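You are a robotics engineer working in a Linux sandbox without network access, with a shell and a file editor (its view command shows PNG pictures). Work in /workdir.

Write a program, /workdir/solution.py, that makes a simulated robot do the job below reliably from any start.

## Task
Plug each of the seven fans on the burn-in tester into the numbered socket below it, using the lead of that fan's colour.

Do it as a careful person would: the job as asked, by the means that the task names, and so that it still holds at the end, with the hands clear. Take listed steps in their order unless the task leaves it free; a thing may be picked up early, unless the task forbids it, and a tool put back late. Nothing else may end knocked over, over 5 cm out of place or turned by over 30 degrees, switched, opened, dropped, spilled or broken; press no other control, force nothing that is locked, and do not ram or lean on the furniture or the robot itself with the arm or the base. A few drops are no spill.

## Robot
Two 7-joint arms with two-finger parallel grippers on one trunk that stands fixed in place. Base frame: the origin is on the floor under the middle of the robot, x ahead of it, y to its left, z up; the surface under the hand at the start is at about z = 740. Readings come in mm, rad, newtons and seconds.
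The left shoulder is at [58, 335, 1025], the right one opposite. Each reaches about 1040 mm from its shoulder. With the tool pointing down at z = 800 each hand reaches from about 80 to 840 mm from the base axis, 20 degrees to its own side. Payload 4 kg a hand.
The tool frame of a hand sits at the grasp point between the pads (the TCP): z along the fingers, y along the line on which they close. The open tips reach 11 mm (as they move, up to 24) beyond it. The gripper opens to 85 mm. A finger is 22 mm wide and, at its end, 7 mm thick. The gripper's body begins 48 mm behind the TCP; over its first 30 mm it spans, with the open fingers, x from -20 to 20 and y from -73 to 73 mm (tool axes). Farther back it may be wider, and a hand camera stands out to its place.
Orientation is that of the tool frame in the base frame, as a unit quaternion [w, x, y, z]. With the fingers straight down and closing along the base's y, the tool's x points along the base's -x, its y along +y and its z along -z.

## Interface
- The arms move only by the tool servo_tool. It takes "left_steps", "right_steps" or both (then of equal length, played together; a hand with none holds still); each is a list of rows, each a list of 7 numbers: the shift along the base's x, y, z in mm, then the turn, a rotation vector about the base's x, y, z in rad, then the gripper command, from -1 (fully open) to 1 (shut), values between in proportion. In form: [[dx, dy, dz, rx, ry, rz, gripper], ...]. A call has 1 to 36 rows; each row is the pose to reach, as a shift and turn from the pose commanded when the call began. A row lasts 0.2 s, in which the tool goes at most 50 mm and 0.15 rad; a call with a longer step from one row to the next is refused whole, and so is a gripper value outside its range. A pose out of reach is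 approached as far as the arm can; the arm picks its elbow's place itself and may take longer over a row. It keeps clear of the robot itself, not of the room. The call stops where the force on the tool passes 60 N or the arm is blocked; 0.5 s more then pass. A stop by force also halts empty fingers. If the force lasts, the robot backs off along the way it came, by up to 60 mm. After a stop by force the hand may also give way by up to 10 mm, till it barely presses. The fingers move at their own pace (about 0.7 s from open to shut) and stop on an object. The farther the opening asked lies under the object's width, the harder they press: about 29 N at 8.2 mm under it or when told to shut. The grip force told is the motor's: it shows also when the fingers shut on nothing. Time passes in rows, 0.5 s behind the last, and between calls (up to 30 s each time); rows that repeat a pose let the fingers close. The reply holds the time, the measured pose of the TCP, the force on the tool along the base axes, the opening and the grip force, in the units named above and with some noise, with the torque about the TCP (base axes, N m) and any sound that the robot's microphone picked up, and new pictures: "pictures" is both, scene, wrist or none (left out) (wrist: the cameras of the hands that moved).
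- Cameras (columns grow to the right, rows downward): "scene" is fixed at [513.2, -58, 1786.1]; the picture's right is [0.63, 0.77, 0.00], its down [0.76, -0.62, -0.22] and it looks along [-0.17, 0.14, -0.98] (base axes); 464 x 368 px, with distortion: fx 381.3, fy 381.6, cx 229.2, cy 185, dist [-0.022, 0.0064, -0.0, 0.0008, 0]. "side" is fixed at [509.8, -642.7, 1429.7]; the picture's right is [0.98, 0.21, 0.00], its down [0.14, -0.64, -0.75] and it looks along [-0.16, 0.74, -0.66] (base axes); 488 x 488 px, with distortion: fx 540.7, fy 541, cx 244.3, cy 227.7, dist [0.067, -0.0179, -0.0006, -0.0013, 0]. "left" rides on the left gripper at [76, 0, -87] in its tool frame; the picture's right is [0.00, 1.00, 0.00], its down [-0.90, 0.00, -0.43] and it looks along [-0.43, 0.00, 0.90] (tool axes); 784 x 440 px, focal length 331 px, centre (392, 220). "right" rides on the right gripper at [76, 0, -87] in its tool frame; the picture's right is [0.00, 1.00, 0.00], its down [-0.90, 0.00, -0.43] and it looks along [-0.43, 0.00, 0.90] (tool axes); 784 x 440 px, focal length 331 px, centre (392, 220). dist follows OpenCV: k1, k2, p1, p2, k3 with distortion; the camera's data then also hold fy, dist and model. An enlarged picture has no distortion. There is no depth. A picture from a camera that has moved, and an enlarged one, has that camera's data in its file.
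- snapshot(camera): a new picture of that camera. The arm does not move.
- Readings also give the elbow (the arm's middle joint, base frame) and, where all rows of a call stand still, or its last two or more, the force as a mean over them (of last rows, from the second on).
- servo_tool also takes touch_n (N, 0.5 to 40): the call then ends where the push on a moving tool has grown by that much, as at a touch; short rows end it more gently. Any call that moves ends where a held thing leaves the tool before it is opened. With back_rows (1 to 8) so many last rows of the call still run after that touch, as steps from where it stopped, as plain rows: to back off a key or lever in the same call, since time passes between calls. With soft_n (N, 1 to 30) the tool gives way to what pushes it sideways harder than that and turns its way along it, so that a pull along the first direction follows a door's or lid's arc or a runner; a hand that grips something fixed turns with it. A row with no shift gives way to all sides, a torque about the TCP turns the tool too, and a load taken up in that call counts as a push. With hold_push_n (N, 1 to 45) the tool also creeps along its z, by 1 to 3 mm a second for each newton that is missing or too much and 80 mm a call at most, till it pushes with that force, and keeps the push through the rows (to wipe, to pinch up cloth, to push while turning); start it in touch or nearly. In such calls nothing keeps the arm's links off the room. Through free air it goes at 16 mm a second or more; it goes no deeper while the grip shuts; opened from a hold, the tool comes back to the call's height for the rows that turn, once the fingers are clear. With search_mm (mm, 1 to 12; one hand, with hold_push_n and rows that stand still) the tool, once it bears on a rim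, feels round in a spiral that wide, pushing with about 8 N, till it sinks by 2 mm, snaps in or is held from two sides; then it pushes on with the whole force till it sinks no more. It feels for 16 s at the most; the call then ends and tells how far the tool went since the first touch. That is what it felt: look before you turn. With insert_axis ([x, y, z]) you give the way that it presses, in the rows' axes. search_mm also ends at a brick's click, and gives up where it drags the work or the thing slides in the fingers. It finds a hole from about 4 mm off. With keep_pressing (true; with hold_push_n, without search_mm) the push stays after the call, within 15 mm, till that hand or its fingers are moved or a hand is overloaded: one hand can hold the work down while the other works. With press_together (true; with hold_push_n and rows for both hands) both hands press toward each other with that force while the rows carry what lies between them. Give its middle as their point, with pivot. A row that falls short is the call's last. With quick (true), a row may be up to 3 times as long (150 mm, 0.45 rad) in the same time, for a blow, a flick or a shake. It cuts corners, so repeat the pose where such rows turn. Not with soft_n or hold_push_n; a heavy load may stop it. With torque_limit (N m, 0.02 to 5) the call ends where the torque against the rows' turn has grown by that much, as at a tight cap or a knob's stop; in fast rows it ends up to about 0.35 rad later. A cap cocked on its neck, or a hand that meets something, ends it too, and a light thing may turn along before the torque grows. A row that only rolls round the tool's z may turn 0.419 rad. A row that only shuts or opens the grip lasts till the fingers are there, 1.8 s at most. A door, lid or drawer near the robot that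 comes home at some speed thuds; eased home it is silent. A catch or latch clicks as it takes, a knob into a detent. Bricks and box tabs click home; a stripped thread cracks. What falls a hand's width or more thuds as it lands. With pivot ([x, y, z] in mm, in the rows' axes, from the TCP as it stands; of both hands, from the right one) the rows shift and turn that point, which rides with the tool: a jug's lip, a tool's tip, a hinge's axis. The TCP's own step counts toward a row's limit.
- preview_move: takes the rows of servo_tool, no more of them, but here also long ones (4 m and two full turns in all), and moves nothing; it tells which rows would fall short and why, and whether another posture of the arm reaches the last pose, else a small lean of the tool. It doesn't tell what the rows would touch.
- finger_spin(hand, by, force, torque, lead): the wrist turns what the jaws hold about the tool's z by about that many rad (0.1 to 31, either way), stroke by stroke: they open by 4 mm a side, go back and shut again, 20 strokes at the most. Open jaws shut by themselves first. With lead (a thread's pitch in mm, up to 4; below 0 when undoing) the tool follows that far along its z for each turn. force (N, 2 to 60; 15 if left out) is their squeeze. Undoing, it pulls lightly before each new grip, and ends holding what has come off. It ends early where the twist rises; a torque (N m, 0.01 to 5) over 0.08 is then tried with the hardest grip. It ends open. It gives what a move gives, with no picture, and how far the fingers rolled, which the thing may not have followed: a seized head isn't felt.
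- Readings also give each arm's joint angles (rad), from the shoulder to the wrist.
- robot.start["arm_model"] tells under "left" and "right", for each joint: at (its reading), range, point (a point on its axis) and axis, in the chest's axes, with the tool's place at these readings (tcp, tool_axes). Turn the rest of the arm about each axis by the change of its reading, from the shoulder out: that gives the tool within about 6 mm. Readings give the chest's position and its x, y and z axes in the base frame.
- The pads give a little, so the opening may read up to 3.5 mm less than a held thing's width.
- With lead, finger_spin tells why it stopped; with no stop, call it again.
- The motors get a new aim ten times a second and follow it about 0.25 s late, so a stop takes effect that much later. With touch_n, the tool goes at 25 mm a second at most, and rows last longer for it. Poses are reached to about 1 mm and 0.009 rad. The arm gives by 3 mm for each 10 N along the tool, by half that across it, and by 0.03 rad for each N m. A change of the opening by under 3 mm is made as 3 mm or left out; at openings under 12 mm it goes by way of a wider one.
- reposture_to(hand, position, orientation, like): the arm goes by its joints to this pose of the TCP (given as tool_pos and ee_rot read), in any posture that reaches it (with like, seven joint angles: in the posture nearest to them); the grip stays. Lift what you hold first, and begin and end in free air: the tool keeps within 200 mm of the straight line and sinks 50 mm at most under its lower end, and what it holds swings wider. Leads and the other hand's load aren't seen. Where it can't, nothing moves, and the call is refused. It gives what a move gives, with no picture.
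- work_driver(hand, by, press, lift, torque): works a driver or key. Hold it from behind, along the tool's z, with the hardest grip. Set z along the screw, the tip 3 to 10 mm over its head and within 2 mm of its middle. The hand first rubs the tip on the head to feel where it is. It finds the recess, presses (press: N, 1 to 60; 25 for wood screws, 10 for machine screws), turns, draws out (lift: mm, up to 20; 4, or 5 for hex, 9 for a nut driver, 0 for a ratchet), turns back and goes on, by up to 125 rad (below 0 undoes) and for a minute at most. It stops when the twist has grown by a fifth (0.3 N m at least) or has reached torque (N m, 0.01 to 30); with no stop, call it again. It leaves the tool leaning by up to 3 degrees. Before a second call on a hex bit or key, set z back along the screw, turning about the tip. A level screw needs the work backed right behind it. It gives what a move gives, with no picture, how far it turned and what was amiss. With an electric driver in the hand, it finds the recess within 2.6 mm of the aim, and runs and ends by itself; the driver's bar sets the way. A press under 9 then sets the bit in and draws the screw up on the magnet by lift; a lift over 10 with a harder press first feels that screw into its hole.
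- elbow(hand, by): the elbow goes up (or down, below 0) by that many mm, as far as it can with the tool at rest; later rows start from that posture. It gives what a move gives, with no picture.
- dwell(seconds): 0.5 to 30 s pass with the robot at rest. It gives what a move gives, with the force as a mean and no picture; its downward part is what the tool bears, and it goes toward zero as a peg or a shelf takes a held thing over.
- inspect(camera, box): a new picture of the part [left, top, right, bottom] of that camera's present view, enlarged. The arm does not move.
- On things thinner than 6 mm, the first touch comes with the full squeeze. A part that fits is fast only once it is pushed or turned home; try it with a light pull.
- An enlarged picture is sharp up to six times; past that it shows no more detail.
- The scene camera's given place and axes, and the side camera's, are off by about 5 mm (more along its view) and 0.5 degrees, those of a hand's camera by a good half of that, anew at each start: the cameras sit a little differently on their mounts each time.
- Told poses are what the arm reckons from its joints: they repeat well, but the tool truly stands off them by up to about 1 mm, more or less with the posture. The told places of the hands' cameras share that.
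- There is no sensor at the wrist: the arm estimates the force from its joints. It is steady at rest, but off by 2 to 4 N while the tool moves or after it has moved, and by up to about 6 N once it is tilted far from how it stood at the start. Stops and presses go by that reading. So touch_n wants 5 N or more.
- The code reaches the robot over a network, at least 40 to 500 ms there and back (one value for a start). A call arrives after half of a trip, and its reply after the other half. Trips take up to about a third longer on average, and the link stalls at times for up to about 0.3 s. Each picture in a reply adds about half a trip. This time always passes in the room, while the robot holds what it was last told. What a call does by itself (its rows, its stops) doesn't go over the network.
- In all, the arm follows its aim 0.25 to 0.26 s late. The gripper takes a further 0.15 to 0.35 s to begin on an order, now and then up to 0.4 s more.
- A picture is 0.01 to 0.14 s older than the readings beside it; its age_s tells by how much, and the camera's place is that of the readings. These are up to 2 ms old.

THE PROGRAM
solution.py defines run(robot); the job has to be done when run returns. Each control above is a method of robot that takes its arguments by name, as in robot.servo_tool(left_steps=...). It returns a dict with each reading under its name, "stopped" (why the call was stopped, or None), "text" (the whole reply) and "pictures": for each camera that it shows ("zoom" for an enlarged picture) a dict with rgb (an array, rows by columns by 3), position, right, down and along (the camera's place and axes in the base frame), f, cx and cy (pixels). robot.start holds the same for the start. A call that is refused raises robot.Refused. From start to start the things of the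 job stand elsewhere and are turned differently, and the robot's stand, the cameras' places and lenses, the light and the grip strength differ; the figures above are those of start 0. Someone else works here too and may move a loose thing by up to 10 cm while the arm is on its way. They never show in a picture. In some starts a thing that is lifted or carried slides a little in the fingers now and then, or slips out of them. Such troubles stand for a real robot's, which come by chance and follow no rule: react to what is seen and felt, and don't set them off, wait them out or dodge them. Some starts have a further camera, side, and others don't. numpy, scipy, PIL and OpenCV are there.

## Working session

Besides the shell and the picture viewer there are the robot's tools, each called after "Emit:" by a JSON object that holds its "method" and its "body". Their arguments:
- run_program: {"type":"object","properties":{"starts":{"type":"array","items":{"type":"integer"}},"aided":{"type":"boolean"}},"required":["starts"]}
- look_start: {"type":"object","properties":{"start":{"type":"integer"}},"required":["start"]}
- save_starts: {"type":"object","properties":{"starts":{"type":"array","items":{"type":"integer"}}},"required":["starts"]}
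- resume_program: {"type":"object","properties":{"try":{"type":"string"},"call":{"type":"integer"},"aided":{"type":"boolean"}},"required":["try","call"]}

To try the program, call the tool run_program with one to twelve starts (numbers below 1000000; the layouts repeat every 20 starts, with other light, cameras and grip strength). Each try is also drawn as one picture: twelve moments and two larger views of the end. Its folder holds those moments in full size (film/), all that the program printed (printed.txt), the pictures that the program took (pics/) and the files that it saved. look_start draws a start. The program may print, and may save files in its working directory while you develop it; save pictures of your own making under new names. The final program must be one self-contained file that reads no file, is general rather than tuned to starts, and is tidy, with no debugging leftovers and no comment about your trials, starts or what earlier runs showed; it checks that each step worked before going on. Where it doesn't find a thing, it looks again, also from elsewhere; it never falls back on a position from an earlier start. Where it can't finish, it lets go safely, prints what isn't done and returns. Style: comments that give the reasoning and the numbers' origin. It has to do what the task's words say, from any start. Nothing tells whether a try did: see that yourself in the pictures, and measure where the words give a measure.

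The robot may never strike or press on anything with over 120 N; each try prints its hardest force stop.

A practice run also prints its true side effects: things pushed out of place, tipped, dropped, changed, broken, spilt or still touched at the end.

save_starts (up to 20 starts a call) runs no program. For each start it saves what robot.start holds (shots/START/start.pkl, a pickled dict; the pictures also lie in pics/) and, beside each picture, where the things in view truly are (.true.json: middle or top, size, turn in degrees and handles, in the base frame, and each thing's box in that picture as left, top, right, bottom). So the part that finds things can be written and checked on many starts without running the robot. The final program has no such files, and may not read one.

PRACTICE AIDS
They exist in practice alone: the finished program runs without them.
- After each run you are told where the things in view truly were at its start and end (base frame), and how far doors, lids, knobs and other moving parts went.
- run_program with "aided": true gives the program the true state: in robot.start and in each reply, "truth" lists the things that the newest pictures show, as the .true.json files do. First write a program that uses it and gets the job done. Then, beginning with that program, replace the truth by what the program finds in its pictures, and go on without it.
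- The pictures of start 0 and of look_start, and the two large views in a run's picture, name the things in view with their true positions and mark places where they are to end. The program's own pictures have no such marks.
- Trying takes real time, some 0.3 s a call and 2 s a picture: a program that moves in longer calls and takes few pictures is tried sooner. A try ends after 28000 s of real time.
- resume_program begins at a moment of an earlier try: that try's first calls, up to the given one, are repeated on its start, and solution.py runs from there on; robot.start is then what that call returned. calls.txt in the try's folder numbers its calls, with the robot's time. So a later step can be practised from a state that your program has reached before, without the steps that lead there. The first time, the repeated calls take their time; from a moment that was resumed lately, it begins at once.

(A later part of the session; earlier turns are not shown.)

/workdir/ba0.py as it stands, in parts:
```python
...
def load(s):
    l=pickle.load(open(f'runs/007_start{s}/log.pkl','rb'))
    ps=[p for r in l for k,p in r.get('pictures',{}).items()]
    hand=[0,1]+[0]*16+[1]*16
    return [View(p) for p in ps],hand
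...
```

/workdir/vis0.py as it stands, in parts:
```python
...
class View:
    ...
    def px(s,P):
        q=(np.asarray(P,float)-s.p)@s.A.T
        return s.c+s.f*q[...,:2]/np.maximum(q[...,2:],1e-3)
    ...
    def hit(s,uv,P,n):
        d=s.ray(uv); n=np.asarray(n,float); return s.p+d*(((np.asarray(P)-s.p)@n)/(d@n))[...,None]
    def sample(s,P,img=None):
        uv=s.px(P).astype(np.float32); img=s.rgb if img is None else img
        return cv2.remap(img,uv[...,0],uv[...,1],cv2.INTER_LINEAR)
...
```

Emit:
{"method": "run_program", "body": {"starts": [0]}}

```text
start 0: the program ran to its end; ended at 26 s after 17 calls; force stops 0; side effects: none; picture: runs/008_start0/film.png
truly, at the start (base frame, mm): test lead middle [360.0, 316.0, 742.0]; wide plug middle [433.0, 346.0, 744.0], turned -83.0 degrees; small plug middle [437.0, 306.0, 744.0], turned -83.0 degrees; test lead middle [369.0, 179.0, 742.0]; wide plug middle [439.0, 215.0, 744.0], turned -78.0 degrees; small plug middle [447.0, 176.0, 744.0], turned -78.0 degrees; test lead middle [358.0, 111.0, 742.0]; wide plug middle [436.0, 128.0, 744.0], turned -92.0 degrees; small plug middle [434.0, 88.0, 744.0], turned -92.0 degrees; test lead middle [342.0, 20.0, 742.0]; wide plug middle [416.0, 48.0, 744.0], turned -84.0 degrees; small plug middle [420.0, 9.0, 744.0], turned -84.0 degrees; test lead middle [316.0, -73.0, 742.0]; wide plug middle [386.0, -36.0, 744.0], turned -77.0 degrees; small plug middle [395.0, -75.0, 744.0], turned -77.0 degrees; test lead middle [340.0, -140.0, 742.0]
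truly, at the end (base frame, mm): test lead middle [360.0, 316.0, 742.0]; wide plug middle [433.0, 346.0, 744.0], turned -83.0 degrees; small plug middle [437.0, 306.0, 744.0], turned -83.0 degrees; test lead middle [369.0, 179.0, 742.0]; wide plug middle [439.0, 215.0, 744.0], turned -78.0 degrees; small plug middle [447.0, 176.0, 744.0], turned -78.0 degrees; test lead middle [358.0, 111.0, 742.0]; wide plug middle [436.0, 128.0, 744.0], turned -92.0 degrees; small plug middle [434.0, 88.0, 744.0], turned -92.0 degrees; test lead middle [342.0, 20.0, 742.0]; wide plug middle [416.0, 48.0, 744.0], turned -84.0 degrees; small plug middle [420.0, 9.0, 744.0], turned -84.0 degrees; test lead middle [316.0, -73.0, 742.0]; wide plug middle [386.0, -36.0, 744.0], turned -77.0 degrees; small plug middle [395.0, -75.0, 744.0], turned -77.0 degrees; test lead middle [340.0, -140.0, 742.0]
```

```bash
cd /workdir; python3 - <<'EOF'
from ba0 import *
off=pickle.load(open('ba1.pkl','rb'))[0,0][0][5:11]
l=pickle.load(open('runs/008_start0/log.pkl','rb'))
vs=[View(p,off) for r in l for k,p in r.get('pictures',{}).items()]
print([ (v.p.round(0)) for v in vs[::3]])
raw=[cv2.resize(vs[i].rgb,(480,270),interpolation=cv2.INTER_AREA) for i in (7,8,10,11)]
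def rect(v,c,z):
    Y,X=np.meshgrid(np.arange(13.5,-13.5,-.1),np.arange(-24,24,.1),indexing='ij')
    im=v.sample(np.dstack([X+c[0],Y+c[1],0*X+z])).copy()
    for a in range(40,480,50): im[:6,a]=255,0,0
    for a in range(35,270,50): im[a,:6]=255,0,0
    return im
re=[rect(vs[1],(436,128),744.5),rect(vs[2],(434,88),744),rect(vs[4],(436,128),749),rect(vs[5],(434,88),748)]
cv2.imwrite('v/m.png',np.vstack([np.hstack(raw),np.hstack(re)])[...,::-1])
EOF
```

```text
[array([433., 109., 932.]), array([327., 109., 875.]), array([399., -11., 867.]), array([485., -66., 886.])]
```

View /workdir/v/m.png

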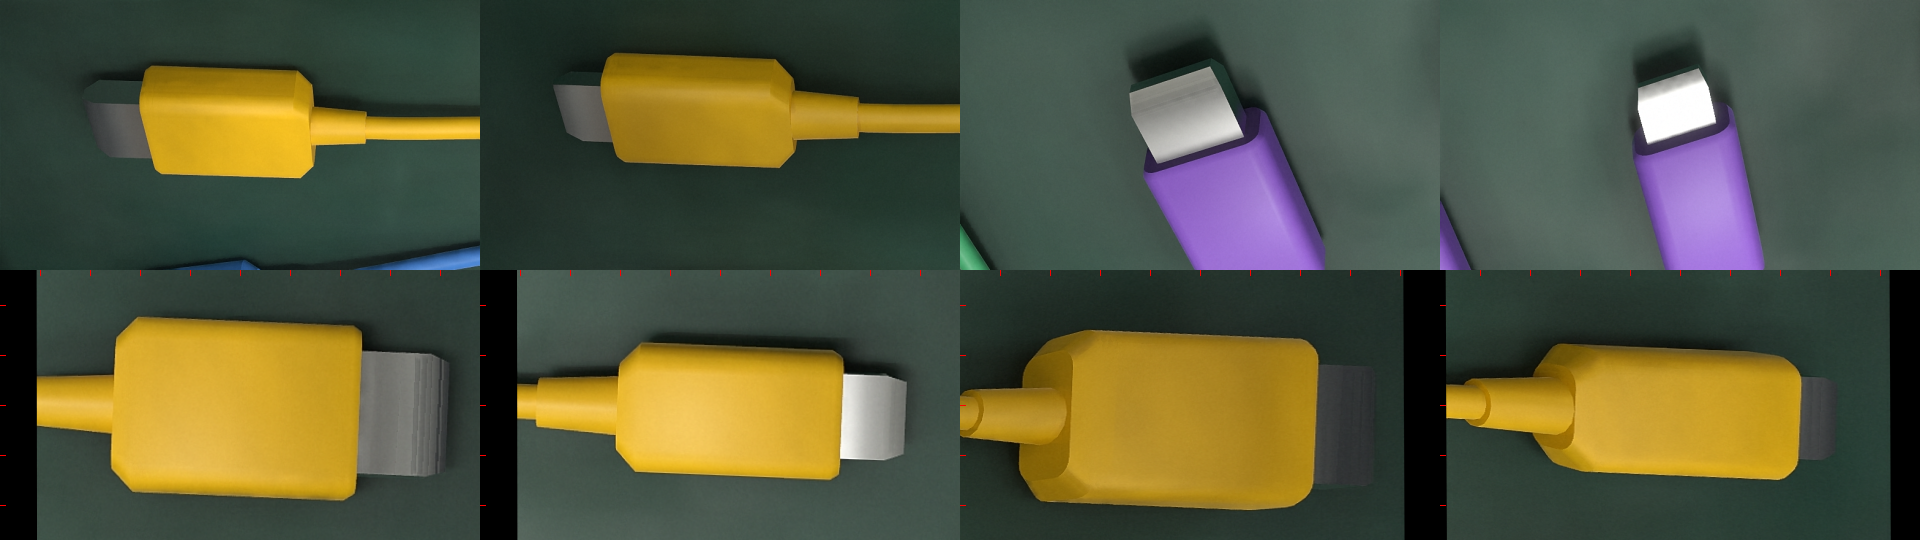

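```bash
cd /workdir; ls -la --time-style=full-iso runs | tail -12; python3 - <<'EOF'
from vis0 import *
import pickle,json,glob
np.set_printoptions(precision=2,suppress=True,linewidth=170)
H={};TB=[];WB=[]
for s in range(20):
    d=pickle.load(open(f'shots/{s}/start.pkl','rb'))
    T=max((json.load(open(f))['things'] for f in glob.glob(f'shots/{s}/pics/*.true.json')),key=len)
    for h in('left','right'):
        v=View(d['pictures'][h]); hsv=cv2.cvtColor(v.rgb.astype(np.float32)/255,cv2.COLOR_RGB2HSV)
        tab=v.rgb[(abs(hsv[...,0]-155)<35)&(hsv[...,1]>.2)&(hsv[...,2]>.15)]
        TB.append(np.median(tab,0))
        for k,t in enumerate([t for t in T if t['name']=='wide plug']):
            u,w=v.px(np.array(t['centre'])+[0,0,4]).round().astype(int)
            if 5<u<779 and 5<w<260:
                p=v.rgb[w-5:w+6,u-5:u+6].reshape(-1,3).astype(np.float32); c=p.max(1)-p.min(1)
                m=np.median(p[c>=np.percentile(c,70)],0)
                H.setdefault(k,[]).append(cv2.cvtColor(m[None,None]/255,cv2.COLOR_RGB2HSV)[0,0])
for k,a in H.items():
    a=np.array(a); a[:,0]=np.where(a[:,0]<10,a[:,0]+360,a[:,0]); print(k,len(a),np.percentile(a,[0,10,50,90,100],axis=0).T.ravel())
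TB=np.array(TB,np.float32); print(np.percentile(cv2.cvtColor(TB[None]/255,cv2.COLOR_RGB2HSV)[0],[0,10,50,90,100],axis=0).T)
EOF
cat > fitdims.py <<'EOF'
from ba0 import *
off=pickle.load(open('ba1.pkl','rb'))[0,0][0][5:11]
l=pickle.load(open('runs/008_start0/log.pkl','rb'))
vs=[View(p,off) for r in l for k,p in r.get('pictures',{}).items()]
def ring(x,w,h,r,n=5):
    a=np.linspace(0,np.pi/2,n); q=np.c_[w/2-r+r*np.cos(a),h/2-r+r*np.sin(a)]
    q=np.vstack([q*s for s in([1,1],[1,-1],[-1,1],[-1,-1])]); return np.c_[np.full(len(q),x),q]
def parts(p):
    L,W,H,r,cl,cw,ch,fl,r1,r2,rl=p
    return [np.vstack([ring(0,W-2*fl,H-2*fl,max(r-fl,.1)),ring(-fl,W,H,r),ring(-L+cl,W,H,r),ring(-L,W-2*cw,H-2*ch,r*.8)]),np.vstack([ring(-L,2*r1,2*r1,r1),ring(-L-rl,2*r2,2*r2,r2)])]
from scipy.optimize import minimize
from scipy.ndimage import distance_transform_edt as edt,map_coordinates
for name,ids,p0,c in(('wide',(1,4,7),[24,17,9,2.5,2,2,1,.3,2.8,2.4,8],(447.5,127.5)),('small',(2,5,8),[22,12,8,2.5,2,1.5,1,.3,2.8,2.4,8],(446,87.5))):
    sd=[]
    for i in ids:
        hsv=cv2.cvtColor(vs[i].rgb,cv2.COLOR_RGB2HSV); m=(abs(hsv[...,0]-22.)<12)&(hsv[...,1]>130)&(hsv[...,2]>70)
        sd.append(edt(~m)-edt(m)+np.where(m,.5,-.5))
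    dirs=np.array([[np.cos(a),np.sin(a)] for a in np.linspace(0,2*np.pi,48,endpoint=False)])
    def res(x):
        R=Rot.from_euler('z',x[3]).as_matrix(); out=[]
        P=parts(np.r_[x[4:12],p0[8:]])
        for j,i in enumerate(ids):
            t=x[:3]+[0,0,0]; uv=vs[i].px(P[0]@R.T+t)+x[12+2*j:14+2*j]
            hull=cv2.convexHull(uv.astype(np.float32))[:,0]; c0=uv.mean(0)
            from scipy.spatial import ConvexHull
            E=ConvexHull(uv).equations
            tt=-(E[:,:2]@c0+E[:,2])[None]/np.maximum(dirs@E[:,:2].T,1e-9); pts=c0+dirs*tt.min(1)[:,None]
            out.append(map_coordinates(sd[j],pts.T[::-1],order=1))
        return np.concatenate(out+[x[12:]/1.5,(x[4:12]-p0[:8])/1])
    R=least_squares(res,np.r_[c,744.3,-.035,p0[:8],np.zeros(6)],loss='cauchy',diff_step=None,x_scale='jac')
    print(name,R.x.round(2),np.median(abs(R.fun)))
    x=R.x; Rm=Rot.from_euler('z',x[3]).as_matrix()
    def at(i,u,v,ax,val):
        return (vs[i].hit([u,v],x[:3]+Rm[:,ax]*val,Rm[:,ax])-x[:3])@Rm
    ims=[]
    tl,tw,th=(9,12,4.5) if name=='wide' else (6.5,8.3,2.6)
    for j,i in enumerate(ids):
        im=vs[i].rgb.copy()
        for P in parts(np.r_[x[4:12],p0[8:]])+[np.vstack([ring(0,tw,th,.01,1),ring(tl,tw,th,.01,1)])]:
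            uv=vs[i].px(P@Rm.T+x[:3])+x[12+2*j:14+2*j]
            cv2.polylines(im,[(cv2.convexHull(uv.astype(np.float32))*16).astype(np.int32)],True,(255,0,0),1,cv2.LINE_AA,4)
        c0=vs[i].px(x[:3]-[10,0,0]).astype(int); ims.append(cv2.copyMakeBorder(im,300,300,300,300,0)[c0[1]+100:c0[1]+500,c0[0]:c0[0]+600])
    cv2.imwrite(f'v/{name}.png',np.hstack(ims)[...,::-1])
cv2.imwrite('v/m.png',np.vstack([cv2.imread('v/wide.png'),cv2.imread('v/small.png')]))
EOF
python3 fitdims.py
```

```text
drwxr-xr-x 12 agent agent 4096 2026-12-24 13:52:47.843844036 +0000 .
drwxr-xr-x  7 agent agent 4096 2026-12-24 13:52:35.474654735 +0000 ..
drwxr-xr-x  3 agent agent 4096 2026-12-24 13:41:36.865990442 +0000 002_start1
drwxr-xr-x  4 agent agent 4096 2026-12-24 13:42:37.735818303 +0000 003_start0
drwxr-xr-x  4 agent agent 4096 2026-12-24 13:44:41.943823542 +0000 004_start0
drwxr-xr-x  4 agent agent 4096 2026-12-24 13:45:42.199826083 +0000 005_start0
drwxr-xr-x  4 agent agent 4096 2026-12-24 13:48:21.431832800 +0000 006_start0
drwxr-xr-x  4 agent agent 4096 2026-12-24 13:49:57.203836839 +0000 007_start0
drwxr-xr-x  4 agent agent 4096 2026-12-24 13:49:57.443836849 +0000 007_start2
drwxr-xr-x  4 agent agent 4096 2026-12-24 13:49:58.307836886 +0000 007_start4
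drwxr-xr-x  4 agent agent 4096 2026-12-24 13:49:59.491836936 +0000 007_start9
drwxr-xr-x  4 agent agent 4096 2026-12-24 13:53:02.011844634 +0000 008_start0
0 38 [335.22 340.   346.54 349.85 353.1    0.42   0.45   0.48   0.51   0.54   0.68   0.73   0.81   0.98   1.  ]
1 38 [211.58 212.52 214.54 215.9  216.58   0.54   0.58   0.64   0.68   0.72   0.65   0.7    0.8    0.91   0.95]
2 38 [40.75 42.34 44.9  48.25 51.62  0.71  0.75  0.81  0.86  0.88  0.73  0.79  0.88  0.97  1.  ]
3 40 [135.58 139.58 145.23 150.99 155.62   0.46   0.48   0.53   0.56   0.58   0.55   0.57   0.64   0.74   0.87]
4 40 [257.44 260.28 266.54 273.63 276.32   0.44   0.47   0.5    0.54   0.56   0.64   0.68   0.75   0.9    1.  ]
[[132.63 141.54 154.14 168.   176.13]
 [  0.23   0.25   0.28   0.32   0.36]
 [  0.25   0.29   0.32   0.39   0.42]]
wide [ 4.4759e+02  1.2707e+02  7.4395e+02 -4.0000e-02  2.4270e+01  1.7140e+01
  9.4100e+00  2.7400e+00  2.0100e+00  1.9800e+00  1.2700e+00  5.3000e-01
  8.6000e-01  1.7000e-01 -6.1500e+00  7.9000e+00  5.7000e-01 -1.2000e-01] 0.27261634389118783
small [ 439.58   68.51  718.88   -1.05   32.78   41.42   19.61   55.6     6.02
   22.16 -153.71  -25.55   20.09    0.    114.69    9.49 -116.86  190.56] 0.0Traceback (most recent call last):
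  File "/workdir/fitdims.py", line 43, in <module>
    cv2.imwrite(f'v/{name}.png',np.hstack(ims)[...,::-1])
                                ~~~~~~~~~^^^^^
    return _nx.concatenate(arrs, 1, dtype=dtype, casting=casting)
           ~~~~~~~~~~~~~~~^^^^^^^^^^^^^^^^^^^^^^^^^^^^^^^^^^^^^^^
ValueError: all the input array dimensions except for the concatenation axis must match exactly, but along dimension 0, the array at index 0 has size 400 and the array at index 2 has size 0
```

View /workdir/v/m.png

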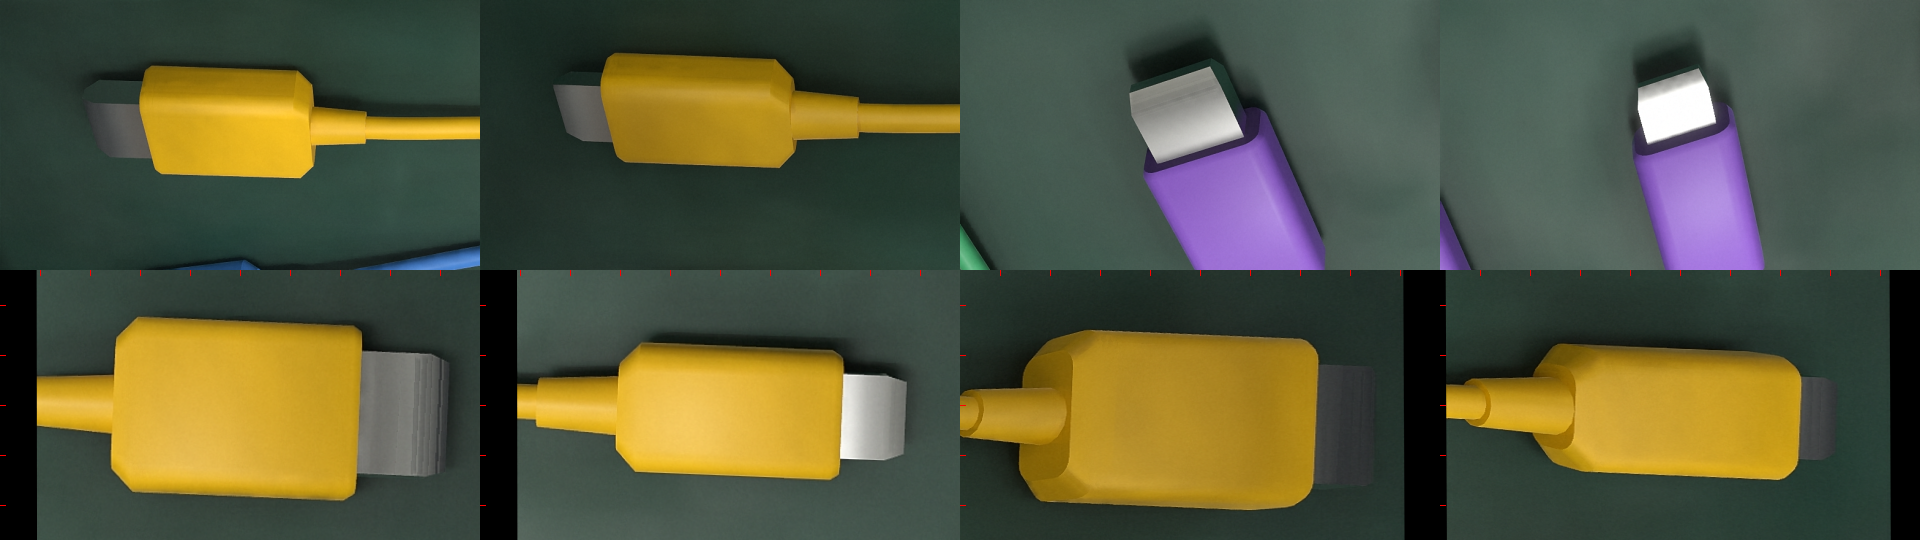

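```bash
cd /workdir; sed -i "s/(446,87.5)/(445.5,87.0)/; s/loss='cauchy',diff_step=None,x_scale='jac'/loss='cauchy',x_scale=np.r_[1,1,1,.03,np.ones(14)]*.1/; s/order=1))/order=1,mode='nearest'))/; s/c,744.3/c,743.8/" fitdims.py; python3 fitdims.py
```

```text
wide [ 4.4752e+02  1.2651e+02  7.4447e+02 -4.0000e-02  2.4170e+01  1.7120e+01
  9.4500e+00  2.8300e+00  2.0000e+00  1.9600e+00  1.2600e+00  5.5000e-01
  5.6400e+00  4.0000e-01 -1.8000e-01  4.0400e+00  1.8900e+00 -4.5000e-01] 0.25727494811259877
small [ 4.4570e+02  8.6330e+01  7.4388e+02 -4.0000e-02  2.2140e+01  1.2620e+01
  8.5100e+00  2.7700e+00  2.0800e+00  1.9600e+00  1.1600e+00  5.9000e-01
  5.8200e+00  1.3700e+00 -4.3000e-01  6.6800e+00  1.2000e+00 -2.6000e-01] 0.269501546738695
```

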